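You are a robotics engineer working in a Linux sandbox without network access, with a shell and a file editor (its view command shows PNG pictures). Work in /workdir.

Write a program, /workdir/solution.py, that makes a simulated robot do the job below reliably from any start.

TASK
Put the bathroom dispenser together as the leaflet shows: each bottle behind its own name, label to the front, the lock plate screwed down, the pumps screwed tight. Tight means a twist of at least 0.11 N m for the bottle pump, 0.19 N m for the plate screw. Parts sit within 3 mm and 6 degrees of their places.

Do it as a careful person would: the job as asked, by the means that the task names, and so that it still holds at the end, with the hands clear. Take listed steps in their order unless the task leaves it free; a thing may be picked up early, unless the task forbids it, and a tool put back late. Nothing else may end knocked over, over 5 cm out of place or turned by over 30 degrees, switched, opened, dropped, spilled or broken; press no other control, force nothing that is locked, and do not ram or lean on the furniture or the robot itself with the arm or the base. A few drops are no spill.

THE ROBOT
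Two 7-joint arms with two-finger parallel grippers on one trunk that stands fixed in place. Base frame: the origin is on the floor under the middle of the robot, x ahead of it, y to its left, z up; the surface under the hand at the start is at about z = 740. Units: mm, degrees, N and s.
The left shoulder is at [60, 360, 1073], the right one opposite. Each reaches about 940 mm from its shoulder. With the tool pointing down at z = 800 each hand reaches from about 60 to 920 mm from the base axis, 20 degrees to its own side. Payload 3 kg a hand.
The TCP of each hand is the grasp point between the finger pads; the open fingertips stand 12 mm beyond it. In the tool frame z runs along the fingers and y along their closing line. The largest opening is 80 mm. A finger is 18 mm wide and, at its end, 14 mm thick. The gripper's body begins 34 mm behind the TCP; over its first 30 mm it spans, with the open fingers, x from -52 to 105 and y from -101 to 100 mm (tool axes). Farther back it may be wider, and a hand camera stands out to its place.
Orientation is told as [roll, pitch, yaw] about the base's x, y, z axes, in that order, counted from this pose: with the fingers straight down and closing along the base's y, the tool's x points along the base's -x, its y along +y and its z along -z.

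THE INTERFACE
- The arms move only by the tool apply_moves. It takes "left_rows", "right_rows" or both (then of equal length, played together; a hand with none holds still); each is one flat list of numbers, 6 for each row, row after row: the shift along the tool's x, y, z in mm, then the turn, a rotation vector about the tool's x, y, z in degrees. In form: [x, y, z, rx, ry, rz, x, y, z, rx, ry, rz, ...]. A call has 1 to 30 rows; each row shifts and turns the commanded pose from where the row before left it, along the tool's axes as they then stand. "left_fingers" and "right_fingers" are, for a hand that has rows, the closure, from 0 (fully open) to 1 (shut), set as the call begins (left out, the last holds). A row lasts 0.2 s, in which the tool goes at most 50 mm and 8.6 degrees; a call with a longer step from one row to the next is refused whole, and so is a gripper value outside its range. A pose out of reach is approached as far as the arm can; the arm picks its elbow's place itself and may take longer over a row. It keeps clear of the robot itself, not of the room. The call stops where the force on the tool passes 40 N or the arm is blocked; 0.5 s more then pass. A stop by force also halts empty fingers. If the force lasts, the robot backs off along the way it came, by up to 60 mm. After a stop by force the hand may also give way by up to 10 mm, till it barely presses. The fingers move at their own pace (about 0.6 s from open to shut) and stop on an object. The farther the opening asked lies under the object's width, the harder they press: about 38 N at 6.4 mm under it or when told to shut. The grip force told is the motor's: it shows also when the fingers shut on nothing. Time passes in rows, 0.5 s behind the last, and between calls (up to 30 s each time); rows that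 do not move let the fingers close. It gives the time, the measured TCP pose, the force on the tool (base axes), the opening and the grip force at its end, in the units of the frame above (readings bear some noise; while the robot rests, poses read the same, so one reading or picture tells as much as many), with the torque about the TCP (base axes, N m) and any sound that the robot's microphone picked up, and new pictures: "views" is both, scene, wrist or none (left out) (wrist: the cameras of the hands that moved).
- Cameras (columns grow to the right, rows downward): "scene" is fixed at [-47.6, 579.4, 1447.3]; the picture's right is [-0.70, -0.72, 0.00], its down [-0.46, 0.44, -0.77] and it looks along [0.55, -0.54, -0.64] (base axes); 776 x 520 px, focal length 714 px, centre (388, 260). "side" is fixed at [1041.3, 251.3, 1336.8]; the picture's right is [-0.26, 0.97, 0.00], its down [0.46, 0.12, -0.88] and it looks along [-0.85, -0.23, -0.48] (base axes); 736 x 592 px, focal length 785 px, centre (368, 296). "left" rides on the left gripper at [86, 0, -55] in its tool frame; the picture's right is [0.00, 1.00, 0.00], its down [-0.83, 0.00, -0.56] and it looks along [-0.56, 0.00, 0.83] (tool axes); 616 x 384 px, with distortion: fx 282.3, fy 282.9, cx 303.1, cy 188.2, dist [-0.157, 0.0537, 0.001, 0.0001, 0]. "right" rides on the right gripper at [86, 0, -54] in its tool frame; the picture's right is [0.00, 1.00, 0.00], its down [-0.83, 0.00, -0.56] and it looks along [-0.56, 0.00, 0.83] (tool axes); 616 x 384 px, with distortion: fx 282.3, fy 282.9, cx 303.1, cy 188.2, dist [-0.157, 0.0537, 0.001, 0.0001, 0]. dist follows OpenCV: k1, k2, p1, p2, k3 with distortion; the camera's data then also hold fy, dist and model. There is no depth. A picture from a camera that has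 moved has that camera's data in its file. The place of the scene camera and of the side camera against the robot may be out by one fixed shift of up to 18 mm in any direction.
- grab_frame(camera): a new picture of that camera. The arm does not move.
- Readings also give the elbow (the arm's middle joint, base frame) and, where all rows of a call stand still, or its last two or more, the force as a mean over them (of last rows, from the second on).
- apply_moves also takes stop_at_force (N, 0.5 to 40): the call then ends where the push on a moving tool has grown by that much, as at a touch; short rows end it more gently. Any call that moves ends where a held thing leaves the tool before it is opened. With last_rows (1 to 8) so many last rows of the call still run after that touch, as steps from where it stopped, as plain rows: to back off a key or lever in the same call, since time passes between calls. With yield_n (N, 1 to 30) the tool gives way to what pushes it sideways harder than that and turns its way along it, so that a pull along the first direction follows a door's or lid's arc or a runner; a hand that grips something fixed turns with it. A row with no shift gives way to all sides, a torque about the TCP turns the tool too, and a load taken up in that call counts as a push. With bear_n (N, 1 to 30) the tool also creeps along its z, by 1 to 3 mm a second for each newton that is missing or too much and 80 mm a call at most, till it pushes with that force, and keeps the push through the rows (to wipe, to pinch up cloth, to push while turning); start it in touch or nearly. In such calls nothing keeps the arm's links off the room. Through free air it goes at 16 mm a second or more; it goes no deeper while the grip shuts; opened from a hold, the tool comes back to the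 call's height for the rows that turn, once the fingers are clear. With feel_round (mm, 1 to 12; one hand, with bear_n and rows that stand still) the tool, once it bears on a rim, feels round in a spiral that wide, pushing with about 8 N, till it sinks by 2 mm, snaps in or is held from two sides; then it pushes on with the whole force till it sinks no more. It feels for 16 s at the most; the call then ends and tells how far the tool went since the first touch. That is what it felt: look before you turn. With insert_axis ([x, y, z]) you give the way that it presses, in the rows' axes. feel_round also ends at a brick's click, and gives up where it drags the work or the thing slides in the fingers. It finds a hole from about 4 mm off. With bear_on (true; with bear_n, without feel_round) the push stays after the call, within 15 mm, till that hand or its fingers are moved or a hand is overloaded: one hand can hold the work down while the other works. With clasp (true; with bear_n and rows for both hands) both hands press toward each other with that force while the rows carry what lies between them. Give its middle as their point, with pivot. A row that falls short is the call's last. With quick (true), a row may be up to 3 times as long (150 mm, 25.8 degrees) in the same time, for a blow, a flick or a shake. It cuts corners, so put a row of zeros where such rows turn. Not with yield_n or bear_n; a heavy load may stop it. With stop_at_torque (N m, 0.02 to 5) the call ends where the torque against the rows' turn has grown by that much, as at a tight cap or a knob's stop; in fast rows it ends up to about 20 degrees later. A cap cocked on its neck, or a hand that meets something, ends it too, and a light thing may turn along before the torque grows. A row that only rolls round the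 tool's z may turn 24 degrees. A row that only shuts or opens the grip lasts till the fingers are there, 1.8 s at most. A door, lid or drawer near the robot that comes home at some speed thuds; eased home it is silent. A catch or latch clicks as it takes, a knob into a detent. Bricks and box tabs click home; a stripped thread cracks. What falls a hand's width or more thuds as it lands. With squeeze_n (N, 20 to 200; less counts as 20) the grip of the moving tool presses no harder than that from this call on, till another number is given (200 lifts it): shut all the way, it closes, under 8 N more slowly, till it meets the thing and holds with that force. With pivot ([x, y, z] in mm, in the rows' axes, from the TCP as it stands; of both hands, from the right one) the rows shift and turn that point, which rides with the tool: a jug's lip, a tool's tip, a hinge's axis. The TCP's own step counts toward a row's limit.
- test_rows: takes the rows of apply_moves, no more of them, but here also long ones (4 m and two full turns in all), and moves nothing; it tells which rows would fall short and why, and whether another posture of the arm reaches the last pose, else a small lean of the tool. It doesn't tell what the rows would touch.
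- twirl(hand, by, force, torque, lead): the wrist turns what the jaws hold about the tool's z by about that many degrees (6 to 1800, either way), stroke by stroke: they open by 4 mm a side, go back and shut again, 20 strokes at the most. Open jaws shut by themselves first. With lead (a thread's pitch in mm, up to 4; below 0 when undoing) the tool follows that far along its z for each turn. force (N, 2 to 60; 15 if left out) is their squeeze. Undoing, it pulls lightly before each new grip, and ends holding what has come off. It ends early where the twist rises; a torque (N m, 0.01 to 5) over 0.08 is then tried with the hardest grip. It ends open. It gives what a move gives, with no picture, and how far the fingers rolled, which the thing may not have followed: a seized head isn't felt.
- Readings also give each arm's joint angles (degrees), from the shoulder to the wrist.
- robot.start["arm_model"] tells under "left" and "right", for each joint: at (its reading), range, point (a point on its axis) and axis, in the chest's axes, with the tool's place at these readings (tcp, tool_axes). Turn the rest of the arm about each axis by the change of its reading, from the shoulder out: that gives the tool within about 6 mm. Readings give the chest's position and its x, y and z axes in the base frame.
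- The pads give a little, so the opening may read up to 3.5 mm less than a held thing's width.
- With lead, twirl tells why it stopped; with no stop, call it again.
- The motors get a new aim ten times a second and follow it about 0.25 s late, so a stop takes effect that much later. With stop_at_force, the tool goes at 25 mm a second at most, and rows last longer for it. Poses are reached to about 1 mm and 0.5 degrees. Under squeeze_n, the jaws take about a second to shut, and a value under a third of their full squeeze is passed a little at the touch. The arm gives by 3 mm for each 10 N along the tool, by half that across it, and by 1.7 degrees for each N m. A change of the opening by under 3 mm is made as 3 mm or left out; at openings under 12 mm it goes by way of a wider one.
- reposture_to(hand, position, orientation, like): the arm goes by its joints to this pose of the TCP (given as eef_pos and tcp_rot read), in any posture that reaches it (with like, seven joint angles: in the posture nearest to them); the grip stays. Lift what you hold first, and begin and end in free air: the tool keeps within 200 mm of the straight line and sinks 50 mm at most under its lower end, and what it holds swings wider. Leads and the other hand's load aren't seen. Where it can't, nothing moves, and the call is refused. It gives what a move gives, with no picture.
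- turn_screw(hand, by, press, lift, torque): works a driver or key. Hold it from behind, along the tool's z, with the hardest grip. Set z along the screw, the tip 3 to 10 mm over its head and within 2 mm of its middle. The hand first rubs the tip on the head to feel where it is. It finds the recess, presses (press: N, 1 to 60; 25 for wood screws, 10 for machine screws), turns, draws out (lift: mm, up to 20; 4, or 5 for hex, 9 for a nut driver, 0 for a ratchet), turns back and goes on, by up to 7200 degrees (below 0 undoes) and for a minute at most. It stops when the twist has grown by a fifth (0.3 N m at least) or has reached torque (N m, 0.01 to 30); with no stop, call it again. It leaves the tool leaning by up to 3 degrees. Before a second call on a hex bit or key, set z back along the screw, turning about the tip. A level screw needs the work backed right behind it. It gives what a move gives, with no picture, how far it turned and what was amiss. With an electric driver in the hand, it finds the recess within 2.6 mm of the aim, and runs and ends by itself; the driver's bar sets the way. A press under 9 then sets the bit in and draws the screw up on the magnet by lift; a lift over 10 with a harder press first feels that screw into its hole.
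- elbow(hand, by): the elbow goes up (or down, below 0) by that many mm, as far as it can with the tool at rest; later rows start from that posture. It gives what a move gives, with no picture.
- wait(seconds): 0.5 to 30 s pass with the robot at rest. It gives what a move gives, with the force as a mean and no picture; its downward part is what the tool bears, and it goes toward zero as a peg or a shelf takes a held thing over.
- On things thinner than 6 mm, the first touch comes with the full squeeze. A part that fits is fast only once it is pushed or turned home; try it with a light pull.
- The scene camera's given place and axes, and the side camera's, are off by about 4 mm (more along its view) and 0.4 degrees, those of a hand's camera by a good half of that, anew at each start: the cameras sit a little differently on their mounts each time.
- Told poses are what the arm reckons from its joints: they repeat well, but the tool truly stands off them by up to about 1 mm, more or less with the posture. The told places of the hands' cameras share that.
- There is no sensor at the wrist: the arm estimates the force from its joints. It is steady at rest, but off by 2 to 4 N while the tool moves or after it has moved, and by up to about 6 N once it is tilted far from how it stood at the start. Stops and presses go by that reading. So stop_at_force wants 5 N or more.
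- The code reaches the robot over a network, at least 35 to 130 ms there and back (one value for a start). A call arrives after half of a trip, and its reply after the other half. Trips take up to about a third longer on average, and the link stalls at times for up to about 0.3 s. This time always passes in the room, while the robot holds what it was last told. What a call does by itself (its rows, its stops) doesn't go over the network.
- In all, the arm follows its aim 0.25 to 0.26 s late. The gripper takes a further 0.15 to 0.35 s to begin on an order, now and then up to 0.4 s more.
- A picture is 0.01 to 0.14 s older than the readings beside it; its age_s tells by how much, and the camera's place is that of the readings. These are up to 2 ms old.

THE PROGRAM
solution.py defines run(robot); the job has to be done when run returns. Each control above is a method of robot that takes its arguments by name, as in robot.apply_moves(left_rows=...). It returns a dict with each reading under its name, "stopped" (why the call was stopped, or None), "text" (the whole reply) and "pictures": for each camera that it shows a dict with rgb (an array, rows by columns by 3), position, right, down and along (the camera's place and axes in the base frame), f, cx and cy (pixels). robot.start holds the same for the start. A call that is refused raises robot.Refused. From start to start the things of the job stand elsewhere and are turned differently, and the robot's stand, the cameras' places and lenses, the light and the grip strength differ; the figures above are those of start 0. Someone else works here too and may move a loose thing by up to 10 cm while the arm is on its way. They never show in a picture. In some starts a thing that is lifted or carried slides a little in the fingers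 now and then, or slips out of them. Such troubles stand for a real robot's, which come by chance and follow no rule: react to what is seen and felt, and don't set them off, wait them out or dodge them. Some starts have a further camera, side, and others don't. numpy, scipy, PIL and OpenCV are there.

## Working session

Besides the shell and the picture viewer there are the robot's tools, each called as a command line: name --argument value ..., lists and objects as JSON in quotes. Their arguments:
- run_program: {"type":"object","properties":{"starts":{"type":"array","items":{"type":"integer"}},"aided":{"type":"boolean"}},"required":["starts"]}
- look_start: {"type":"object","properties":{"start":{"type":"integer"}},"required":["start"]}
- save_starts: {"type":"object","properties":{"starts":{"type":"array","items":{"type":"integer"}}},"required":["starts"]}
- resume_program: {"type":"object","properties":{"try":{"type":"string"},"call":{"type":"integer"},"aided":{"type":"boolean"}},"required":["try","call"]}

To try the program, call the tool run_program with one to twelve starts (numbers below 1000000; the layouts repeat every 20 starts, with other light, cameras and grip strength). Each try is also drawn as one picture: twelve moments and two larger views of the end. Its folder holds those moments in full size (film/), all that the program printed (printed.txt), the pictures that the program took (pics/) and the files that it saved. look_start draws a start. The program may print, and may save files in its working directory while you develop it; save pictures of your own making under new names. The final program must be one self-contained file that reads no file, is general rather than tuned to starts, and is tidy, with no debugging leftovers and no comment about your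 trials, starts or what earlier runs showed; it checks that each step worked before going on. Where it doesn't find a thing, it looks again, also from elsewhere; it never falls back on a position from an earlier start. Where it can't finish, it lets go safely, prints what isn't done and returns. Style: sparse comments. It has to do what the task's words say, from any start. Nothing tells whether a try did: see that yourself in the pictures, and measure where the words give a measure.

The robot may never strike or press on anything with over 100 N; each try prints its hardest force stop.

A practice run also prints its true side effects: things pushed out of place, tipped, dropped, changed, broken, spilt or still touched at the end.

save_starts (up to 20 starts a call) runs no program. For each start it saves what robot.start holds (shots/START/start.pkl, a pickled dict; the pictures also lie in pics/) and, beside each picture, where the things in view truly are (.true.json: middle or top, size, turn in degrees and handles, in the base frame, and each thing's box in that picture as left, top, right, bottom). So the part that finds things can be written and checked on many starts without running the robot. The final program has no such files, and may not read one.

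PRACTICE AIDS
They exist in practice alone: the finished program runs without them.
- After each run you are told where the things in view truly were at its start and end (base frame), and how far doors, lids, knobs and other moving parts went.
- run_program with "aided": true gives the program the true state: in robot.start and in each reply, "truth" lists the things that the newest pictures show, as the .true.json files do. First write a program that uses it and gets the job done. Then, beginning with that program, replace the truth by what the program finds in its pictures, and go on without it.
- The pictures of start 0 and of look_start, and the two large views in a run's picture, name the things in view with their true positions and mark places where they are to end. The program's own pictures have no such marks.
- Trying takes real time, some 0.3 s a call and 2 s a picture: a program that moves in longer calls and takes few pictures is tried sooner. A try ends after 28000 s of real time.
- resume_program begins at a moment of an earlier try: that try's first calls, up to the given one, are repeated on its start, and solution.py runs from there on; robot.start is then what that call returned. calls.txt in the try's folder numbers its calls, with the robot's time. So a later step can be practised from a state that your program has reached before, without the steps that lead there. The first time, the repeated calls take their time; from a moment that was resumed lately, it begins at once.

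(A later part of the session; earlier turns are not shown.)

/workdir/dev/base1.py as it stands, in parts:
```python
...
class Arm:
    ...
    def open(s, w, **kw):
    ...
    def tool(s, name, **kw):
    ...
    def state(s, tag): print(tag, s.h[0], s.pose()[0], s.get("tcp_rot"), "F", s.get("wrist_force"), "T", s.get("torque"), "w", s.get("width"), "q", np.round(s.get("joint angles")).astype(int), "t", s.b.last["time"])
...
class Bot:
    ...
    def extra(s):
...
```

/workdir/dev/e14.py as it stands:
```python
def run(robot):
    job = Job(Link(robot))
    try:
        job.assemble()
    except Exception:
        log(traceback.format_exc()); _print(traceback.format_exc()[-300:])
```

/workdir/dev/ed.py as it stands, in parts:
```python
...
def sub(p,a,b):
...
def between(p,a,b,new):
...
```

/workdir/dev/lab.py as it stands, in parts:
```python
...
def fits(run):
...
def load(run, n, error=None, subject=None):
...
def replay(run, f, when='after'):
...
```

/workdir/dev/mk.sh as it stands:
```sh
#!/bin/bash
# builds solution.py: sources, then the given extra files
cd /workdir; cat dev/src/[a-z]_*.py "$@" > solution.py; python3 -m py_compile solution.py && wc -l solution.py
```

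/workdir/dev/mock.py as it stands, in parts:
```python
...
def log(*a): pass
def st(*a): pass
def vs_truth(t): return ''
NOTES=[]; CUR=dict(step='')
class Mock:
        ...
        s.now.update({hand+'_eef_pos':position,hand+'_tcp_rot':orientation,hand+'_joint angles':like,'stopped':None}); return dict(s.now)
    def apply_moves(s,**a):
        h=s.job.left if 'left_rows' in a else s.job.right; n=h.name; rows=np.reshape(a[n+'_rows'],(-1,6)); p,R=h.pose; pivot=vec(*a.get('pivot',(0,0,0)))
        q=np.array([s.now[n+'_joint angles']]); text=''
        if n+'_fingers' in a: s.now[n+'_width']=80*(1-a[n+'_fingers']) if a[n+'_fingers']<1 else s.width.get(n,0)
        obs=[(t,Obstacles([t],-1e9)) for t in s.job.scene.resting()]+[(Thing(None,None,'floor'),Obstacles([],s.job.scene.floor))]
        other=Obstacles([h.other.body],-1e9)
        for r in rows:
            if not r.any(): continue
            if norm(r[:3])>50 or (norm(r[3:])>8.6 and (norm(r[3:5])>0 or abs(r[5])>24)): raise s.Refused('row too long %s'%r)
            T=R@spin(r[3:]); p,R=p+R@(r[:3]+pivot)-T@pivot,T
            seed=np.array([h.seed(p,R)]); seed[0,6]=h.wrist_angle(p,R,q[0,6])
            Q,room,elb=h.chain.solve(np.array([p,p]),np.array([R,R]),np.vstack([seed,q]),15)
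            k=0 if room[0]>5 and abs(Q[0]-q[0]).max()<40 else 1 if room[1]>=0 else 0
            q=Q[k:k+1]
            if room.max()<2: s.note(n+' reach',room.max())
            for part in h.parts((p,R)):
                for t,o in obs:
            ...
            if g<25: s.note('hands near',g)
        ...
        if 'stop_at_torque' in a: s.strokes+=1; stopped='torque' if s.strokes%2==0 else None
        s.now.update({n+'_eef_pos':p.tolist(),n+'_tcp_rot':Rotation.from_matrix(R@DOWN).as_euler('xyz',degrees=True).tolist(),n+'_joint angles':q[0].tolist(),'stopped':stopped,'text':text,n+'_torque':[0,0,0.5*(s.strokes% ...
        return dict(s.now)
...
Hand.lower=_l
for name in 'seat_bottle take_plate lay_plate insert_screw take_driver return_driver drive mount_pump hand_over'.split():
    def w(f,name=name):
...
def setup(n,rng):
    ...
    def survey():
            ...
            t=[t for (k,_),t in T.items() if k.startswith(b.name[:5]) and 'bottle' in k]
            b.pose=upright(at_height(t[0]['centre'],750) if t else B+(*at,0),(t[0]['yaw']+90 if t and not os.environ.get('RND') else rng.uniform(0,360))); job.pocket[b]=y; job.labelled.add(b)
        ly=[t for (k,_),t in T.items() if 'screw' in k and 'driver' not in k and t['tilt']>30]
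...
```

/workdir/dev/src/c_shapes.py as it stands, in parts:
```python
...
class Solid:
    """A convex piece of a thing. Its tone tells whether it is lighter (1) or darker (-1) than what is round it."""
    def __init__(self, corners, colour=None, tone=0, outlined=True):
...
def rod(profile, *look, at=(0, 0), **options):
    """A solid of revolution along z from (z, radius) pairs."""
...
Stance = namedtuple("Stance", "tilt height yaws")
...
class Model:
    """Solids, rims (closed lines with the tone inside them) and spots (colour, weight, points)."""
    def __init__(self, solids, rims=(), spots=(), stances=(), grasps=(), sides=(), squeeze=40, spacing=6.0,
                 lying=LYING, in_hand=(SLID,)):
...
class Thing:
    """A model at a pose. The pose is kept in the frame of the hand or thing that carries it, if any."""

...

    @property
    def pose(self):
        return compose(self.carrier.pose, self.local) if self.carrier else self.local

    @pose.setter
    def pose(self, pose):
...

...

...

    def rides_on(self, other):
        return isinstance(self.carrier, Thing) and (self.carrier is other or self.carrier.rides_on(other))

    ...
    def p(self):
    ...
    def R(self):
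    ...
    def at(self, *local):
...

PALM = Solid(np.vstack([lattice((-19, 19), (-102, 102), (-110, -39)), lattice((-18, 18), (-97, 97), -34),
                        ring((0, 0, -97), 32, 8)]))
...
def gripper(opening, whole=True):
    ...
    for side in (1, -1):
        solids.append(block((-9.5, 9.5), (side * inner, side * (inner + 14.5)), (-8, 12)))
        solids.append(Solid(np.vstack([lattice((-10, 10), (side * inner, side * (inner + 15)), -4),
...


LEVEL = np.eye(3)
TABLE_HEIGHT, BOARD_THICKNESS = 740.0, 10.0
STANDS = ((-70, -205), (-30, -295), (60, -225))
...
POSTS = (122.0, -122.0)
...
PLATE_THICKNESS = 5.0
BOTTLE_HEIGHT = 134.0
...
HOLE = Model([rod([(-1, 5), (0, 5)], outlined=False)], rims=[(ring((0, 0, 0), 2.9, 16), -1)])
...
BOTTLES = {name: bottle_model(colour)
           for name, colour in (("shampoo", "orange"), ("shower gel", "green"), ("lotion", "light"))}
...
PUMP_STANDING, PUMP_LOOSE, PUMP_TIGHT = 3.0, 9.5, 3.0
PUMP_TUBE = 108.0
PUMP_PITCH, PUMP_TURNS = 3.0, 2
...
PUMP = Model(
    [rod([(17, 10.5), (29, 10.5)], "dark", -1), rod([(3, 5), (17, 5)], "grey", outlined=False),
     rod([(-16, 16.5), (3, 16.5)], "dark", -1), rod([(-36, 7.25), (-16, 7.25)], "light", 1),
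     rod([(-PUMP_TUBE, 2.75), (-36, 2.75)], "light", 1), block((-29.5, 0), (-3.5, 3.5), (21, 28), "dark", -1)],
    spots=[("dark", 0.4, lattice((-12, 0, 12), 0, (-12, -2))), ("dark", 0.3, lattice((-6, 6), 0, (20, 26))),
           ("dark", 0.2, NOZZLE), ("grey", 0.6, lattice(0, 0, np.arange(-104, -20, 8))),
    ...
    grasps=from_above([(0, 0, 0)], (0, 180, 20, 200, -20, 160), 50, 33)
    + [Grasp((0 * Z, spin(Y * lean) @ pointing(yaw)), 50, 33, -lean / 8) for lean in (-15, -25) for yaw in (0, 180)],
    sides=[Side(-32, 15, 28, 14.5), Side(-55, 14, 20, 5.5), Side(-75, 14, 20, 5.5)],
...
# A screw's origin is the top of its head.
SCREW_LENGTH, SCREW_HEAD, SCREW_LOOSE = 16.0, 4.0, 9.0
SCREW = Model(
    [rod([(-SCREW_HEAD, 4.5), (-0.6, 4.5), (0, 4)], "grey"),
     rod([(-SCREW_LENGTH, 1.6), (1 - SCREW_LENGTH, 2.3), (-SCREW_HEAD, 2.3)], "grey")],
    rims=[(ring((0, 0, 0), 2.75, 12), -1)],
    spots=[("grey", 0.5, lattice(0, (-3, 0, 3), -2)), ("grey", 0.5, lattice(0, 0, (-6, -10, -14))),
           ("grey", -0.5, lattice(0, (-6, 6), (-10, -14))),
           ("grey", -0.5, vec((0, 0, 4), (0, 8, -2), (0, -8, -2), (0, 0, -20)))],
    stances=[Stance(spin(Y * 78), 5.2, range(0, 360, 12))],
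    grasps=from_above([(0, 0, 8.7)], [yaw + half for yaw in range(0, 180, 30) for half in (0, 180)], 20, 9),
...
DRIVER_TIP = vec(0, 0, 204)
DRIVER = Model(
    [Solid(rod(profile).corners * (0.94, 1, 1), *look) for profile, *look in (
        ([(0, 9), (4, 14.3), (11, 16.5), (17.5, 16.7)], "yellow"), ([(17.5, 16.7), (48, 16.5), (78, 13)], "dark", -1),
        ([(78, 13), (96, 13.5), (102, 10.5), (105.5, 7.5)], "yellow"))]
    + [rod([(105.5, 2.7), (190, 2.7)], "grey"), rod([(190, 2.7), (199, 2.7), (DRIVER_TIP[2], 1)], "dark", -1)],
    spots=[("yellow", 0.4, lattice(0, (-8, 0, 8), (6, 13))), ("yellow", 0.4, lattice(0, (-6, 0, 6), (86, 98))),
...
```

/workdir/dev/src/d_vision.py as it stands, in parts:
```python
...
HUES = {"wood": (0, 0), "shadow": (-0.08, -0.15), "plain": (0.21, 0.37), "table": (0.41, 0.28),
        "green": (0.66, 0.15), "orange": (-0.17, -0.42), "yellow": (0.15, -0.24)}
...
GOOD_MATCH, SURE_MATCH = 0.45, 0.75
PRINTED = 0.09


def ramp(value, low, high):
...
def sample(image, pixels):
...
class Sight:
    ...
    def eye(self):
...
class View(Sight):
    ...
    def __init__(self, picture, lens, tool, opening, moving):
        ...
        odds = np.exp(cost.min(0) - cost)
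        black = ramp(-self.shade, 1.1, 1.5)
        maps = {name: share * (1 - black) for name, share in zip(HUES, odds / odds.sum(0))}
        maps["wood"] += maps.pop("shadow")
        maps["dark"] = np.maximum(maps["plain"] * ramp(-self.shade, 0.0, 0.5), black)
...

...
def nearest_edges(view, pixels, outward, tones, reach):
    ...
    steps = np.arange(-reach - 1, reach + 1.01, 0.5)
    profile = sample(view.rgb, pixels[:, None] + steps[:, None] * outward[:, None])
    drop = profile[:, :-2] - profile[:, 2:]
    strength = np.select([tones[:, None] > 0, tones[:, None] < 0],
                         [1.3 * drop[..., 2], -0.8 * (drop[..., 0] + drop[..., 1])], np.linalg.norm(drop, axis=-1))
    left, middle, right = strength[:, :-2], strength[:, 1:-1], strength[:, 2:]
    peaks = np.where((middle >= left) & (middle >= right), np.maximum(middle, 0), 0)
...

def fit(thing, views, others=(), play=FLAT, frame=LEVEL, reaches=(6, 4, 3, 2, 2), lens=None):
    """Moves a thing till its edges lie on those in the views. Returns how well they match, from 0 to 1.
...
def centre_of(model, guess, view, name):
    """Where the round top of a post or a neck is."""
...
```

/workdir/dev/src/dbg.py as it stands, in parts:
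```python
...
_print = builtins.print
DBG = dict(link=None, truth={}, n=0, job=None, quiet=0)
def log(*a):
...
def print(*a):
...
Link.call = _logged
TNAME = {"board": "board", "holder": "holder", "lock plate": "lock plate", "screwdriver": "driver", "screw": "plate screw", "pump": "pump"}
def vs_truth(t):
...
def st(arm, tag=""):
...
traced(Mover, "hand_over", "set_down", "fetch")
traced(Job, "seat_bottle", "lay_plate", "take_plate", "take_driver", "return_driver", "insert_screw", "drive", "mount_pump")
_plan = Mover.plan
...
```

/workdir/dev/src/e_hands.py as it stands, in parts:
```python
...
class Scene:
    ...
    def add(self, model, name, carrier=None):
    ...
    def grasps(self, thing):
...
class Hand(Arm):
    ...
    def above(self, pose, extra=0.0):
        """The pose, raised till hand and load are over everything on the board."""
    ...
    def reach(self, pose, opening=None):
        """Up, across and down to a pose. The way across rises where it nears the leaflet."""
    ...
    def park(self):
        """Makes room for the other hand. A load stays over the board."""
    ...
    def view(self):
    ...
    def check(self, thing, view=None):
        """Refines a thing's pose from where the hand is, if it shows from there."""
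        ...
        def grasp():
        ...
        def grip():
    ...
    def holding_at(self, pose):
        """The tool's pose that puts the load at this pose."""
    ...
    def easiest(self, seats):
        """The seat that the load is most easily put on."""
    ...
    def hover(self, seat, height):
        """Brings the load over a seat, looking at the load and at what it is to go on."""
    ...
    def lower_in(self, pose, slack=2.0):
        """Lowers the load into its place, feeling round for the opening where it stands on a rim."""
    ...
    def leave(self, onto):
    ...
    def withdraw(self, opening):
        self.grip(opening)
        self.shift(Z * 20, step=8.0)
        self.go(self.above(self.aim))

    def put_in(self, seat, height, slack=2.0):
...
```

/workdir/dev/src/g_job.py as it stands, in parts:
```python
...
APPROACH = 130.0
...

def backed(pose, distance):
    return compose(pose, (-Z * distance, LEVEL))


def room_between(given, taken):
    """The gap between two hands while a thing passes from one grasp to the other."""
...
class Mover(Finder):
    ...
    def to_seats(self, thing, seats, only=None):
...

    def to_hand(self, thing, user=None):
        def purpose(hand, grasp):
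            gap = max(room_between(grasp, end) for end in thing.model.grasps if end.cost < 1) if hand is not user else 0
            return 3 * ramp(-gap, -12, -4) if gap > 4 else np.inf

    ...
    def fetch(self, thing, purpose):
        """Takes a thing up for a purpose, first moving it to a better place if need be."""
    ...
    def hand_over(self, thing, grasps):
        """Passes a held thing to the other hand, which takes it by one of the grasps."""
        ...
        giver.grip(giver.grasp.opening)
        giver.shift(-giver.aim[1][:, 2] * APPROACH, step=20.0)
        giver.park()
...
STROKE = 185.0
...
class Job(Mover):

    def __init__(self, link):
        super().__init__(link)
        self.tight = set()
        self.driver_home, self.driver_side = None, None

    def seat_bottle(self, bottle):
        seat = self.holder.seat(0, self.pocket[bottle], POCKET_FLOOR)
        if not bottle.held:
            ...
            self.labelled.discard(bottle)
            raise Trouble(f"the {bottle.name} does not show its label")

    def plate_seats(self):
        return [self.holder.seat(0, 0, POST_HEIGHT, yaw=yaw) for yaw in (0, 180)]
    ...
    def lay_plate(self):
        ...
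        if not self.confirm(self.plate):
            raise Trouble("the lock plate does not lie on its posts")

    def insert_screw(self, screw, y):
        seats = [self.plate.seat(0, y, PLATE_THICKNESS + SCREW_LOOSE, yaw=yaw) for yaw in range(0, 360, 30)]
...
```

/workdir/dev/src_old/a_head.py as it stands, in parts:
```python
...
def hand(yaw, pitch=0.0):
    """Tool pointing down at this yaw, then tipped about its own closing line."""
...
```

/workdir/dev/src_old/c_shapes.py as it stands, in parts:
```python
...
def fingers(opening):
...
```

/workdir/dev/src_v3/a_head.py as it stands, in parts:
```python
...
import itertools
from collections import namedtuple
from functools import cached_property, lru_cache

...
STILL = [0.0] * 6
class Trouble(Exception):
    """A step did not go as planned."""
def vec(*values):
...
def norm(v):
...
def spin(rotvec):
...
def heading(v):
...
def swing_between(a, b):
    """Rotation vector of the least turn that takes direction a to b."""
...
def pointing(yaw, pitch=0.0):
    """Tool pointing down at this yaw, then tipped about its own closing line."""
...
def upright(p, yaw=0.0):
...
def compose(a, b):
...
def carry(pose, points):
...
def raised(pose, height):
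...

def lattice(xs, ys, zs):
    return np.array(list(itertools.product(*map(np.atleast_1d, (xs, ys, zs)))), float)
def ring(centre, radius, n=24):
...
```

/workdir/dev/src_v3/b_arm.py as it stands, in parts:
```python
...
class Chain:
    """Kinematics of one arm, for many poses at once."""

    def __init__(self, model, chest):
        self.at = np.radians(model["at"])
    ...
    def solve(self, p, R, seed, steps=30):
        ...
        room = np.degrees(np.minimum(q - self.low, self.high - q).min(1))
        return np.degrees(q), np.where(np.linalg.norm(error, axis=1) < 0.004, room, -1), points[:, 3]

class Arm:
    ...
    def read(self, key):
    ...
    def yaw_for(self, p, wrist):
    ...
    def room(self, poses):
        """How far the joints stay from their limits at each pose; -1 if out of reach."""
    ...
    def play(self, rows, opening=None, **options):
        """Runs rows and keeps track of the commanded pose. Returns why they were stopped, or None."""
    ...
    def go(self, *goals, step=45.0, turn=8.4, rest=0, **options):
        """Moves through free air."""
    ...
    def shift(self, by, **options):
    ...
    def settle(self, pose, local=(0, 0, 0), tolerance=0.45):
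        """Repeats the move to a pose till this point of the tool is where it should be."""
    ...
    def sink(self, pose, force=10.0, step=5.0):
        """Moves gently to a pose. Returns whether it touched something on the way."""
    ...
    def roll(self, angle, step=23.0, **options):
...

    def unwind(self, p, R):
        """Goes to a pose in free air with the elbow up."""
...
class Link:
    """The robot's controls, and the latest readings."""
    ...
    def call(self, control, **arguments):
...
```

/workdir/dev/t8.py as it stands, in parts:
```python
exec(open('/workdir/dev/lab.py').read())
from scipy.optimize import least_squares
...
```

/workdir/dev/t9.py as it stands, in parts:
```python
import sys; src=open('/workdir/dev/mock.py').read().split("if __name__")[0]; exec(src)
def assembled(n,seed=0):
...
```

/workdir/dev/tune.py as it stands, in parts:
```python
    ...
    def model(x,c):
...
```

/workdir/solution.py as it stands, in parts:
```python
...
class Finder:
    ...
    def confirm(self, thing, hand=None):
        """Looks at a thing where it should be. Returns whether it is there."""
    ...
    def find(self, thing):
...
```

```bash
cd /workdir; cat > /tmp/e.py <<'E'
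exec(open('/workdir/dev/ed.py').read())
sub('d_vision.py','''        black = ramp(-self.shade, 1.1, 1.5)
        maps = {name: share * (1 - black) for name, share in zip(HUES, odds / odds.sum(0))}
''','''        black, hues = ramp(-self.shade, 1.1, 1.5), dict(zip(HUES, odds / odds.sum(0)))
        maps = {name: share * (1 - black) for name, share in hues.items()}
        maps["steel"] = hues["plain"] + hues["table"]
''')
sub('d_vision.py','''    profile = sample(view.rgb, pixels[:, None] + steps[:, None] * outward[:, None])
    drop = profile[:, :-2] - profile[:, 2:]
    strength = np.select([tones[:, None] > 0, tones[:, None] < 0],
                         [1.3 * drop[..., 2], -0.8 * (drop[..., 0] + drop[..., 1])], np.linalg.norm(drop, axis=-1))
''','''    profiles = [sample(image, pixels[:, None] + steps[:, None] * outward[:, None]) for image in (view.rgb, view.maps["steel"])]
    drop, steel = (profile[:, :-2] - profile[:, 2:] for profile in profiles)
    contrast = np.linalg.norm(drop, axis=-1)
    strength = np.select([tones[:, None] == tone for tone in (1, -1, STEEL)],
                         [1.3 * drop[..., 2], -0.8 * (drop[..., 0] + drop[..., 1]), steel + MIXR * contrast], contrast)
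''')
sub('d_vision.py','PRINTED = 0.09\n','PRINTED = 0.09\nMIXR = 0.25\n')
sub('c_shapes.py','LEVEL = np.eye(3)\n','STEEL = 2\nLEVEL = np.eye(3)\n')
between('c_shapes.py','    [rod([(-SCREW_HEAD, 4.5), (-0.6','    stances=[Stance(spin(Y * 78)','''    [rod([(-SCREW_HEAD, 4.5), (-0.6, 4.5), (0, 4)], "steel", STEEL),
     rod([(-SCREW_LENGTH, 1.6), (1 - SCREW_LENGTH, 2.3), (-SCREW_HEAD, 2.3)], "steel", STEEL)],
    spots=[("steel", 0.5, lattice(0, (-3, 0, 3), -2)), ("steel", 0.5, lattice(0, 0, (-6, -10, -14))),
           ("steel", -0.5, lattice(0, (-6, 6), (-10, -14))),
           ("steel", -0.5, vec((0, 0, 4), (0, 8, -2), (0, -8, -2), (0, 0, -20)))],
''')
E
python3 /tmp/e.py; cat > dev/t12.py <<'E'
exec(open('/workdir/dev/lab.py').read())
# replays screw fits; prints match and error against the truth, by group
rows={}
for run in sys.argv[1:]:
    try: F=[f for f in fits(run) if f['name']=='screw']
    except Exception as e: continue
    for f in F:
        T=[q for q in (f.get('truth') or []) if 'plate screw' in q['name']]
        try: t,vs,o=replay(run,f,'before')
        except Exception as e: continue
        if not T: T=[q for v in vs for q in (v.truth or []) if 'plate screw' in q['name']]
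        if not T: continue
        q=min(T,key=lambda q:norm(vec(*q['centre'])-t.middle)); d0=norm(vec(*q['centre'])-t.middle); start=t.pose
        dist=min(norm(v.eye[0]-t.p) for v in vs)
        kind='held' if f['held'] else 'false' if d0>14 or (q['tilt']>30)!=t.lies else 'lying' if t.lies else 'plate' if t.p[2]>850 else 'near' if dist<160 else 'far'
        for MIXR in (0,0.25,0.5):
            t.pose=start
            if f['held']: m=fit(t,vs,o,SCREW.in_hand[0],vs[0].hand.pose[1])
            elif t.lies: m=fit(t,vs,o,SCREW.lying,spin(Z*heading(t.R[:,2])))
            else: m=fit(t,vs,o)
            rows.setdefault((kind,MIXR),[]).append((m,norm((t.middle-q['centre'])[:2]),f['match'],norm((carry(f['after'],(0,0,-8))-q['centre'])[:2])))
for k,v in sorted(rows.items()):
    v=np.array(v); print(k,len(v),'match',np.percentile(v[:,0],[0,15,50,85,100]),'err',np.percentile(v[:,1],[50,85,100]),'| old',np.percentile(v[:,2],[0,50,100]),np.percentile(v[:,3],[50,100]))
E
python3 dev/t12.py $(cd runs; ls -d 017_* 018_* 022_* 023_* 025_*) 2>&1 | tail -20
```

```text
('false', 0) 23 match [0.   0.   0.   0.08 0.31] err [ 85.25 254.73 260.57] | old [0.   0.41 0.78] [ 85.39 259.02]
('false', 0.25) 23 match [0.   0.   0.11 0.38 0.46] err [ 83.38 258.5  262.67] | old [0.   0.41 0.78] [ 85.39 259.02]
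('false', 0.5) 23 match [0.   0.   0.06 0.53 0.67] err [ 86.87 258.71 262.35] | old [0.   0.41 0.78] [ 85.39 259.02]
('far', 0) 34 match [0.   0.6  0.86 0.95 0.98] err [0.95 1.54 2.31] | old [0.   0.64 0.96] [1.14 7.35]
('far', 0.25) 34 match [0.   0.69 0.89 0.95 0.98] err [0.95 1.54 2.34] | old [0.   0.64 0.96] [1.14 7.35]
('far', 0.5) 34 match [0.   0.6  0.88 0.95 0.98] err [0.96 1.54 2.35] | old [0.   0.64 0.96] [1.14 7.35]
('held', 0) 20 match [0.   0.04 0.12 0.33 0.7 ] err [1.7  2.83 3.79] | old [0.71 0.9  1.  ] [1.16 4.12]
('held', 0.25) 20 match [0.72 0.75 0.85 0.92 0.97] err [1.01 1.18 2.61] | old [0.71 0.9  1.  ] [1.16 4.12]
('held', 0.5) 20 match [0.79 0.83 0.89 0.96 1.  ] err [1.03 1.18 2.67] | old [0.71 0.9  1.  ] [1.16 4.12]
('near', 0) 6 match [1. 1. 1. 1. 1.] err [1.9  2.14 2.37] | old [0.73 0.84 1.  ] [1.08 1.59]
('near', 0.25) 6 match [1. 1. 1. 1. 1.] err [1.85 2.1  2.28] | old [0.73 0.84 1.  ] [1.08 1.59]
('near', 0.5) 6 match [1. 1. 1. 1. 1.] err [1.82 2.06 2.2 ] | old [0.73 0.84 1.  ] [1.08 1.59]
('plate', 0) 6 match [0.   0.   0.   0.12 0.46] err [ 1.87  8.08 10.96] | old [0.2  0.87 1.  ] [1.11 4.85]
('plate', 0.25) 6 match [0.24 0.36 0.67 0.81 0.93] err [1.52 2.77 4.82] | old [0.2  0.87 1.  ] [1.11 4.85]
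('plate', 0.5) 6 match [0.2  0.57 0.86 0.95 1.  ] err [1.45 2.52 4.8 ] | old [0.2  0.87 1.  ] [1.11 4.85]
```

```bash
cd /workdir; cat > /tmp/t.py <<'E'
src=open('/workdir/dev/t12.py').read()
src=src.replace("for MIXR in (0,0.25,0.5):\n            t.pose=start","for K,M in enumerate(VAR):\n            t.pose=start; t.model=M").replace("(kind,MIXR)","(kind,K)")
src=src.replace("rows={}","""rows={}
def mk(tone,rims): return Model([rod([(-4, 4.5), (-0.6, 4.5), (0, 4)], "steel", tone), SCREW.solids[1]], rims=rims, spots=SCREW.spots)
VAR=[mk(0,[(ring((0,0,0),4.3),2)]), mk(2,[(ring((0,0,0),4.3),2)]), mk(0,[])]""")
exec(src)
E
python3 /tmp/t.py $(cd runs; ls -d 017_* 018_* 022_* 023_* 025_*) 2>&1 | cut -d'|' -f1 | tail -20
```

```text
('false', 0) 23 match [0.   0.   0.1  0.37 0.6 ] err [ 88.14 256.87 263.02] 
('false', 1) 23 match [0.   0.   0.08 0.25 0.32] err [ 85.52 256.92 263.2 ] 
('false', 2) 23 match [0.   0.   0.09 0.57 0.7 ] err [ 87.39 258.33 260.91] 
('far', 0) 34 match [0.   0.69 0.94 0.98 1.  ] err [0.93 1.26 2.  ] 
('far', 1) 34 match [0.   0.62 0.95 0.97 1.  ] err [0.93 1.54 2.05] 
('far', 2) 34 match [0.   0.1  0.8  0.9  0.96] err [1.02 2.36 9.18] 
('held', 0) 20 match [0.72 0.76 0.85 0.9  0.95] err [1.15 1.25 2.51] 
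('held', 1) 20 match [0.72 0.76 0.86 0.9  0.91] err [1.12 1.24 2.53] 
('held', 2) 20 match [0.72 0.74 0.84 0.95 1.  ] err [1.03 1.16 2.53] 
('near', 0) 6 match [0.7  0.72 0.73 0.86 0.97] err [0.71 1.55 1.58] 
('near', 1) 6 match [0.79 0.8  0.83 0.93 0.93] err [1.64 1.79 1.93] 
('near', 2) 6 match [0.73 0.74 0.83 0.88 1.  ] err [0.92 1.59 1.73] 
('plate', 0) 6 match [0.62 0.63 0.74 0.79 0.9 ] err [1.51 2.22 4.22] 
('plate', 1) 6 match [0.42 0.54 0.63 0.71 0.87] err [1.55 2.41 4.16] 
('plate', 2) 6 match [0.2  0.5  0.88 1.   1.  ] err [1.43 2.55 4.82] 
```

```bash
cd /workdir; cat > /tmp/e.py <<'E'
exec(open('/workdir/dev/ed.py').read())
sub('d_vision.py','MIXR * contrast','contrast / 4'); sub('d_vision.py','MIXR = 0.25\n','')
sub('c_shapes.py','''(-0.6, 4.5), (0, 4)], "steel", STEEL),''','''(-0.6, 4.5), (0, 4)], "steel"),''')
sub('c_shapes.py','''(-SCREW_HEAD, 2.3)], "steel", STEEL)],
''','''(-SCREW_HEAD, 2.3)], "steel", STEEL)],
    rims=[(ring((0, 0, 0), 4.3), STEEL)],
''')
sub('c_shapes.py','SCREW_LENGTH, SCREW_HEAD, SCREW_LOOSE = 16.0, 4.0, 9.0\n','SCREW_LENGTH, SCREW_HEAD, SCREW_LOOSE = 16.0, 4.0, 9.0\nSCREW_PITCH = 0.8\n')
sub('c_shapes.py','''    def rides_on(self, other):''','''    @property
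    def crosswise(self):
        return self.held and abs(self.local[1][2, 2]) < 0.7

    def rides_on(self, other):''')
sub('b_arm.py','''    def unwind(self, p, R):''','''    def press(self, force, rows=3):
        """Bears on what is under the tool. Returns the height at which it rests."""
        self.play([STILL] * rows, bear_n=force)
        return self.pose[0][2]

    def twirl(self, angle, pitch):
        self.link.call("twirl", hand=self.name, by=angle, force=20, lead=pitch)
        self.aim, self.aim_known = self.pose, False

    def unwind(self, p, R):''')
sub('e_hands.py','''        self.grip(opening)
        self.shift(Z * 20, step=8.0)
        self.go(self.above(self.aim))''','''        self.grip(opening)
        self.go(backed(self.aim, 20), step=8.0)
        self.go(self.above(self.aim))''')
sub('g_job.py','''def backed(pose, distance):
    return compose(pose, (-Z * distance, LEVEL))


''','')
sub('a_head.py','''def lattice(''','''def backed(pose, distance):
    return pose[0] - pose[1][:, 2] * distance, pose[1]


def lattice(''')
sub('g_job.py','''    def to_hand(self, thing, user=None):
        def purpose(hand, grasp):
            gap = max(room_between(grasp, end) for end in thing.model.grasps if end.cost < 1) if hand is not user else 0
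''','''    def to_hands(self, thing, takers):
        def purpose(hand, grasp):
            gap = max(room_between(grasp, end) for end in thing.model.grasps[:6]) if hand.other in takers else 0
''')
sub('g_job.py','giver.shift(-giver.aim[1][:, 2] * APPROACH, step=20.0)','giver.go(backed(giver.aim, APPROACH), step=20.0)')
between('g_job.py','    def __init__(self, link):\n        super().__init__(link)\n        self.tight','    def seat_bottle','''    def __init__(self, link):
        super().__init__(link)
        self.done = set()
        self.screw_in, self.pump_on = {}, {}
        self.driver_home, self.driver_side = None, None

''')
sub('g_job.py','''            raise Trouble(f"the {bottle.name} does not show its label")
''','''            raise Trouble(f"the {bottle.name} does not show its label")
        self.done.add(bottle)
''')
sub('g_job.py','''            raise Trouble("the lock plate does not lie on its posts")
''','''            raise Trouble("the lock plate does not lie on its posts")
        self.done.add(self.plate)
''')
between('g_job.py','    def insert_screw(',None,'''    def spare(self, things, used, near):
        """The handiest of the things that are not used up."""
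        return min((thing for thing in things if thing not in used.values()),
                   key=lambda thing: (not thing.held, not thing.found, thing.lies, norm(thing.p - near)))

    def set_screw(self, screw, y):
        """Stands a screw in a post. Returns the hand, which still holds it."""
        seats = [self.plate.seat(0, y, PLATE_THICKNESS + SCREW_LOOSE, yaw=yaw) for yaw in range(0, 360, 30)]
        hand = screw.carrier if screw.held else self.fetch(screw, self.to_seats(screw, seats))
        seat, height = hand.easiest(seats), SCREW_LENGTH - SCREW_LOOSE + 5
        hand.hover(seat, height)
        for _ in range(3):
            view = hand.view()
            hand.check(screw, view)
            guess = self.plate.at(0, y, PLATE_THICKNESS)
            error = centre_of(HOLE, guess, view, "screw hole") - guess
            self.plate.pose = self.plate.p + error, self.plate.R
            hand.settle(raised(hand.holding_at(seat.pose), height), screw.local[0], 0.3)
            if norm(error) < 1:
                break
        hand.lower_in(seat.pose, 1.3)
        return hand

    def start_screw(self, y):
        """Runs a screw down with the fingers. One that lies is first stood up in the post that a level hand gets at."""
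        screw = self.spare(self.screws, self.screw_in, self.plate.at(0, y, 0))
        if not screw.held:
            self.find(screw)
        upending = screw.crosswise if screw.held else screw.lies
        hand = self.set_screw(screw, max(POSTS) if upending else y)
        hand.leave(self.plate)
        if not upending:
            hand.press(4); st(hand, "pressed")
            for _ in range(2):
                hand.twirl(1130, SCREW_PITCH); st(hand, "twirled")
            hand.go(backed(hand.aim, 10), step=8.0)
            hand.grip(0)
            head = self.plate.at(0, y, PLATE_THICKNESS + SCREW_HEAD)
            hand.sink((head + Z * (FINGERTIP - 2), hand.aim[1]), 6, 2.0)
            proud = hand.press(4) - FINGERTIP - head[2]; log("proud", proud)
            screw.pose = upright(head + Z * max(proud, 0))
            if proud > 2.5:
                raise Trouble("the screw does not go down")
            self.screw_in[y] = screw
        hand.withdraw(hand.grasp.opening)

    def stroke_start(self, hand, screw):
        """The yaw from which the wrist can turn a whole stroke clockwise."""
        return hand.yaw_for(screw.p, hand.WRIST_MID) + STROKE / 2

    def driving_room(self, hand, screw):
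        start = self.stroke_start(hand, screw)
        return hand.room([(screw.p + Z * 220, pointing(start - turn)) for turn in np.linspace(0, STROKE, 4)]).min()

    def take_driver(self, screw):
        """Brings the screwdriver end-on into a hand that can turn the screw."""
        rooms = {hand: min(self.driving_room(hand, screw) for screw in self.screws if screw not in self.done) for hand in self.hands}
        users = [hand for hand in self.hands if rooms[hand] > 10] or [max(self.hands, key=lambda h: self.driving_room(h, screw))]
        log("rooms", list(rooms.values()))
        if self.driver.held and (self.driver.carrier.other if self.driver.crosswise else self.driver.carrier) not in users:
            self.return_driver()
        if not self.driver.held:
            self.find(self.driver)
            self.driver_home = self.driver_home or Thing(None, self.driver.pose)
            self.driver_side = self.fetch(self.driver, self.to_hands(self.driver, users)).grasp
        if self.driver.crosswise:
            self.hand_over(self.driver, DRIVER.grasps)
        return self.driver.carrier

    def return_driver(self):
        if not self.driver.held:
            self.fetch(self.driver, self.to_seats(self.driver, [self.driver_home]))
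        if not self.driver.crosswise:
            self.hand_over(self.driver, [self.driver_side])
        self.driver.carrier.put_in(self.driver_home, 15, 4)
        if not self.confirm(self.driver):
            raise Trouble("the screwdriver does not lie where it was put")
        self.driver_home = None

    def tighten_screw(self, y):
        screw, driver = self.screw_in[y], self.driver
        hand = self.take_driver(screw)
        start = pointing(self.stroke_start(hand, screw))

        def tip():
            return carry(driver.local, DRIVER_TIP)

        def over(height):
            R = spin(swing_between(start @ driver.local[1][:, 2], -Z)) @ start
            return self.plate.at(0, y, PLATE_THICKNESS + SCREW_HEAD + height) - R @ tip(), R

        hand.other.park()
        hand.reach(over(14))
        for stroke in range(6):
            view = hand.view()
            hand.check(driver, view)
            hand.check(self.plate, view)
            hand.settle(over(4), tip(), 0.3)
            hand.press(9, 5)
            head = self.plate.at(0, y, PLATE_THICKNESS + SCREW_HEAD)
            log("   down", driver.at(*DRIVER_TIP) - head, tip(), hand.read("torque")[2])
            rows = [[0, 0, 0, *driver.local[1][:, 2] * STROKE / 30]] * 30
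            stopped = hand.play(rows, pivot=tip(), bear_n=9, stop_at_torque=0.45)
            hand.press(9)
            twist = hand.read("torque")[2]
            log("   turned", driver.at(*DRIVER_TIP) - head, vs_truth(screw)); st(hand)
            hand.play([[0, 0, -12, 0, 0, 0], STILL, STILL]); st(hand, "lifted")
            if stopped and twist - hand.read("torque")[2] > 0.3:
                self.done.add(screw)
                return hand.go(hand.above(hand.aim))
            hand.go(over(14))
        raise Trouble("the screw does not get tight")

    def set_pump(self, bottle):
        seat = bottle.seat(0, 0, BOTTLE_HEIGHT + PUMP_LOOSE)
        pump = self.spare(self.pumps, self.pump_on, bottle.p)
        purpose = self.to_seats(pump, [seat])
        if not pump.held:
            self.find(pump)
            takers = [hand for hand in self.hands if np.isfinite(purpose(hand, PUMP.grasps[0]))]
            self.fetch(pump, self.to_hands(pump, takers) if pump.lies else purpose)
        if pump.crosswise:
            self.hand_over(pump, PUMP.grasps[:6])
        pump.carrier.put_in(seat, PUMP_TUBE - PUMP_LOOSE + 10, 2.5)
        self.pump_on[bottle] = pump

    def tighten_pump(self, bottle):
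        pump = self.pump_on[bottle]
        hand = min(self.hands, key=lambda hand: norm(bottle.p - hand.shoulder) + 0.3 * norm(bottle.p - hand.aim[0]))
        start = pointing(self.holder.yaw + 180 * (hand is self.right))
        hand.other.park()
        hand.reach((pump.p + Z * 55, start), 50)
        hand.check(pump)
        for stroke in range(4):
            hand.settle((pump.p + Z * 50, start))
            if hand.sink((pump.p, start), step=8.0):
                raise Trouble("the fingers met something on their way to the pump")
            hand.grip(0, 30)
            top = hand.press(4, 2); st(hand, "begin")
            hand.roll(180 + 25 * (stroke == 3), bear_n=4)
            sunk = top - hand.press(4); st(hand, "stroke %.1f" % sunk)
            pump.pose = pump.p - Z * PUMP_PITCH / 2, spin(Z * 180) @ pump.R
            hand.grip(50)
            hand.play([STILL] * 2); st(hand, "open")
            hand.go((pump.p + Z * 50, hand.aim[1]), step=20.0)
            if stroke < 3:
                hand.roll(-180)
        hand.go(hand.above(hand.aim))
        self.confirm(pump)
        self.done.add(pump)

    def pending(self):
        """The steps that are still to do, in their order. The plate is taken before the middle bottle hems it in."""
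        first, middle, last = sorted(self.bottles, key=self.pocket.get)
        for bottle in (first, last, middle):
            if bottle is middle and self.plate not in self.done and not self.plate.held:
                yield "take the lock plate", self.take_plate
            if bottle not in self.done:
                yield f"seat the {bottle.name}", partial(self.seat_bottle, bottle)
        if self.plate not in self.done:
            yield "lay the lock plate", self.lay_plate
        for side, y in zip(("right", "left"), sorted(POSTS)):
            if y not in self.screw_in:
                yield f"put in the {side} screw", partial(self.start_screw, y)
        for side, y in zip(("right", "left"), sorted(POSTS)):
            if self.screw_in.get(y) not in self.done:
                yield f"tighten the {side} screw", partial(self.tighten_screw, y)
        if self.driver_home:
            yield "put the screwdriver back", self.return_driver
        for bottle in (first, middle, last):
            if bottle not in self.pump_on:
                yield f"put a pump on the {bottle.name}", partial(self.set_pump, bottle)
            if self.pump_on.get(bottle) not in self.done:
                yield f"tighten the pump on the {bottle.name}", partial(self.tighten_pump, bottle)

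    def recover(self):
        for hand in self.hands:
            if hand.load and hand.width < 0.5 * hand.grasp.width:
                hand.load.found = False
                hand.leave(None)
            if not hand.load:
                hand.grip(min(80, hand.width + 18))
            hand.go(backed(hand.aim, 20), step=8.0)
            hand.go(hand.above(hand.aim), step=15.0)

    def assemble(self):
        if not self.pocket:
            self.survey()
        tries = Counter()
        while True:
            name, step = next(self.pending(), (None, None))
            if not step or tries[name] == 4:
                break
            tries[name] += 1
            checkpoint(self, name)
            try:
                step()
            except Trouble as trouble:
                print(f"Trying again: {trouble}.")
                self.recover()
        for hand in self.hands:
            hand.park()
''')
sub('a_head.py','from collections import namedtuple\nfrom functools import cached_property, lru_cache','from collections import Counter, namedtuple\nfrom functools import cached_property, lru_cache, partial')
sub('c_shapes.py','PALM = Solid(','FINGERTIP = 12.0\nPALM = Solid(')
sub('c_shapes.py','(-8, 12)))','(-8, FINGERTIP)))')
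sub('b_arm.py','''        return np.degrees(q), np.where''','''        room = np.minimum(room, np.degrees(q[:, 3]) - self.STRETCHED)
        return np.degrees(q), np.where''')
sub('b_arm.py','''    """Kinematics of one arm, for many poses at once."""
''','''    """Kinematics of one arm, for many poses at once."""
    STRETCHED = 30.0
''')
sub('dbg.py','''"insert_screw", "drive", "mount_pump")''','''"start_screw", "tighten_screw", "set_pump", "tighten_pump")''')
open(D+'dbg.py','a').write('''
import io, base64
def _shared():
    d = {k: v for k, v in globals().items() if isinstance(v, (type, Model)) and getattr(v, "__module__", None) == Job.__module__ or isinstance(v, Model)}
    d.update({"B" + k: v for k, v in BOTTLES.items()}); return d
def checkpoint(job, name):
    log("=====", name, "call", DBG.get("calls"))
    ids = {id(v): k for k, v in _shared().items()}; link = job.left.link; ids[id(link.robot)] = "robot"; ids[id(link.now)] = "now"
    class P(pickle.Pickler):
        def persistent_id(self, o): return ids.get(id(o))
    with open("state%03d.pkl" % DBG["calls"], "wb") as f: P(f).dump((job, DBG["n"], DBG["calls"]))
def restore(robot, blob):
    d = dict(_shared(), robot=robot, now=robot.start)
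    class U(pickle.Unpickler):
        def persistent_load(self, k): return d[k]
    job, DBG["n"], DBG["calls"] = U(io.BytesIO(base64.b64decode(blob))).load(); DBG["job"] = job
    return job
STATE = None
def make_job(robot):
    return restore(robot, STATE) if STATE else Job(Link(robot))
''')
open('/workdir/dev/e14.py','w').write('''def run(robot):
    job = make_job(robot)
    try:
        job.assemble()
    except Exception:
        log(traceback.format_exc()); _print(traceback.format_exc()[-200:])
''')
open('/workdir/dev/res.sh','w').write('''#!/bin/bash
# res.sh RUN CALL [extra.py]: builds solution.py to resume from a checkpoint
cd /workdir; echo "STATE = '$(base64 -w0 runs/$1/state$(printf %03d $2).pkl)'" > /tmp/state.py; dev/mk.sh dev/src/dbg.py /tmp/state.py ${3:-dev/e14.py}
''')
s=open('/workdir/dev/mock.py').read()
s=s.replace("def st(*a): pass","def st(*a): pass\ndef checkpoint(*a): pass").replace("insert_screw take_driver return_driver drive mount_pump","start_screw take_driver return_driver tighten_screw set_pump tighten_pump")
s=s.replace("    def apply_moves(s,**a):","""    def twirl(s,hand,by,force,lead):
        p=s.now[hand+'_eef_pos']; s.now[hand+'_eef_pos']=[p[0],p[1],p[2]-lead*by/360]; return dict(s.now)
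    def apply_moves(s,**a):""")
s=s.replace("n+'_torque':[0,0,0.5*(s.strokes%2==0)]","n+'_torque':[0,0,0.5*('bear_n' in a)]").replace("job.pocket[b]=y; ","job.pocket[b]=y; ")
open('/workdir/dev/mock.py','w').write(s)
E
python3 /tmp/e.py; chmod +x dev/res.sh; dev/mk.sh dev/src/dbg.py dev/e14.py && (python3 dev/mock.py 5 2 & python3 dev/mock.py 6 3; wait) | cut -c1-330
```

```text
1886 solution.py
L5 (478, 0) 29s lotion:l0.3 shampo:l1.2 lock p:r0.0 shower:l0.0 screw:r2.0 screw:l1.8 screwd:r2.5 pump:r0.0 pump:r0.4 pump:r0.4
     start_screw: right load hits stands -0; start_screw: left load hits stands -0; hand_over: hands near 19; set_pump: right load hits stands -6
L6 (478, 50) 30s lotion:l0.1 shampo:l1.0 lock p:r0.4 shower:l0.0 screw:l1.9 screw:l2.2 screwd:r2.5 pump:r0.0 pump:r0.2 pump:r0.4
     start_screw: left load hits stands -0; hand_over: hands near 19; set_pump: right load hits stands -6
Trying again: no hand can get at the pump.
Trying again: no hand can get at the pump.
Trying again: no hand can get at the pump.
Trying again: no hand can get at the pump.
L2 (378, -100) 23s lotion:r0.4 shampo:r0.7 lock p:r0.0 shower:l1.6 screw:r1.6 screw:l1.8 screwd:l3.6 pump:r0.4
     seat_bottle: right reach -1; start_screw: right load hits stands -0; start_screw: left load hits stands -0; hand_over: hands near 10; set_pump: right load hits stands -6
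Trying again: no hand can get at the pump.
Trying again: no hand can get at the pump.
Trying again: no hand can get at the pump.
Trying again: no hand can get at the pump.
L3 (378, -50) 26s lotion:r0.6 shampo:r0.9 lock p:r0.0 shower:l0.2 screw:r1.8 screw:r2.3 screwd:l3.4 pump:r0.3 pump:l1.1
     seat_bottle: right reach 1; start_screw: right load hits stands -0; hand_over: hands near 10; set_pump: right load hits stands -6; set_pump: left load hits stands -6
```

```bash
cd /workdir; python3 - <<'E'
exec(open('/workdir/dev/ed.py').read())
sub('c_shapes.py','50, 33, -lean / 8) for lean in (-15, -25)','50, 33, lean / 8) for lean in (15, 25)')
E
dev/mk.sh dev/src/dbg.py dev/e14.py && (python3 dev/mock.py 2 & python3 dev/mock.py 3; wait) | cut -c1-330
```

```text
1886 solution.py
Trying again: no hand can get at the pump.
Trying again: no hand can get at the pump.
Trying again: no hand can get at the pump.
Trying again: no hand can get at the pump.
L2 (378, -100) 22s lotion:r0.4 shampo:r0.7 lock p:r0.0 shower:l1.6 screw:r1.6 screw:l1.8 screwd:l3.6 pump:r0.4
     seat_bottle: right reach -1; start_screw: right load hits stands -0; start_screw: left load hits stands -0; hand_over: hands near 10; set_pump: right load hits stands -6
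L3 (378, -50) 27s lotion:r0.6 shampo:r0.9 lock p:r0.0 shower:l0.2 screw:r1.8 screw:r2.3 screwd:l3.4 pump:r0.3 pump:l1.1 pump:r3.0
     seat_bottle: right reach 1; start_screw: right load hits stands -0; hand_over: hands near 10; set_pump: right load hits stands -6; set_pump: left load hits stands -6
```

run_program --starts '[25,26]' --aided true

```text
start 25: the program ran to its end; ended at 463 s after 268 calls; force stops 0; side effects: bathset plate is still touched; picture: runs/026_start25/film.png
truly, at the start (base frame, mm): shampoo dispenser bottle middle [386.0, 278.0, 817.0], turned -65.0 degrees; shower gel dispenser bottle middle [548.0, 290.0, 817.0], turned -90.0 degrees; lotion dispenser bottle middle [468.0, 205.0, 817.0], turned -90.0 degrees; lock plate middle [458.0, 0.0, 764.0], turned -90.0 degrees; bottle pump middle [401.0, -205.0, 823.0], turned -90.0 degrees; bottle pump middle [441.0, -295.0, 823.0], turned -90.0 degrees; bottle pump middle [531.0, -225.0, 823.0], turned -90.0 degrees; plate screw middle [378.0, 145.0, 762.0], turned -90.0 degrees; plate screw middle [378.0, 85.0, 762.0], turned -90.0 degrees; dispenser leaflet middle [738.0, 17.0, 873.0], turned -91.0 degrees; dispenser holder middle [563.0, 0.0, 811.0], turned -90.0 degrees; dispenser job board middle [478.0, 0.0, 800.0], turned -90.0 degrees; cross screwdriver middle [378.0, -60.0, 765.0], turned -90.0 degrees
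truly, at the end (base frame, mm): shampoo dispenser bottle middle [563.0, 70.0, 829.0], turned -90.0 degrees; shower gel dispenser bottle middle [563.0, 0.0, 829.0], turned -90.0 degrees; lotion dispenser bottle middle [563.0, -70.0, 829.0], turned -90.0 degrees; lock plate middle [449.0, -250.0, 923.0], turned -90.0 degrees; bottle pump middle [401.0, -205.0, 823.0], turned -90.0 degrees; bottle pump middle [441.0, -295.0, 823.0], turned -90.0 degrees; bottle pump middle [531.0, -225.0, 823.0], turned -90.0 degrees; plate screw middle [378.0, 145.0, 762.0], turned -90.0 degrees; plate screw middle [378.0, 85.0, 762.0], turned -90.0 degrees; cross screwdriver middle [378.0, -60.0, 765.0], turned -90.0 degrees; dispenser job board middle [478.0, 0.0, 800.0], turned -90.0 degrees; dispenser holder middle [563.0, 0.0, 811.0], turned -90.0 degrees; dispenser leaflet middle [738.0, 17.0, 873.0], turned -91.0 degrees
Trying again: the lock plate stays 4 mm above its place.
Trying again: the lock plate stays 4 mm above its place.
Trying again: the lock plate stays 4 mm above its place.
Trying again: the lock plate stays 4 mm above its place.

start 26: the program ran to its end; ended at 1532 s after 766 calls; force stops 2, the hardest at 40 N; side effects: bathset driver is still touched; picture: runs/026_start26/film.png
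truly, at the start (base frame, mm): shampoo dispenser bottle middle [403.0, 350.0, 817.0], turned -90.0 degrees; shower gel dispenser bottle middle [548.0, 340.0, 817.0], turned -90.0 degrees; lotion dispenser bottle middle [468.0, 255.0, 817.0], turned -90.0 degrees; lock plate middle [458.0, 50.0, 764.0], turned -90.0 degrees; bottle pump middle [401.0, -155.0, 823.0], turned -90.0 degrees; bottle pump middle [441.0, -245.0, 823.0], turned -90.0 degrees; bottle pump middle [531.0, -175.0, 823.0], turned -90.0 degrees; plate screw middle [378.0, 195.0, 762.0], turned -90.0 degrees; plate screw middle [378.0, 135.0, 762.0], turned -90.0 degrees; dispenser leaflet middle [732.0, 8.0, 873.0], turned -90.0 degrees; dispenser holder middle [563.0, 50.0, 811.0], turned -90.0 degrees; dispenser job board middle [478.0, 50.0, 800.0], turned -90.0 degrees
truly, at the end (base frame, mm): shampoo dispenser bottle middle [566.0, 119.0, 829.0], turned -90.0 degrees; shower gel dispenser bottle middle [567.0, 49.0, 829.0], turned -90.0 degrees; lotion dispenser bottle middle [566.0, -21.0, 829.0], turned -90.0 degrees; lock plate middle [567.0, 49.0, 875.0], turned -90.0 degrees; bottle pump middle [401.0, -155.0, 823.0], turned -90.0 degrees; bottle pump middle [441.0, -245.0, 823.0], turned -90.0 degrees; bottle pump middle [531.0, -175.0, 823.0], turned -90.0 degrees; plate screw middle [566.0, 171.0, 873.0], turned 101.0 degrees; cross screwdriver middle [445.0, 302.0, 1017.0], turned 136.0 degrees; dispenser holder middle [566.0, 49.0, 811.0], turned -90.0 degrees; dispenser job board middle [479.0, 50.0, 800.0], turned -90.0 degrees
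Trying again: the screw does not get tight.
Trying again: the screw does not get tight.
Trying again: the screw does not get tight.
Trying again: the screw does not get tight.
Trying again: the screw does not get tight.
Trying again: the screw does not get tight.
Trying again: the screw does not get tight.
```

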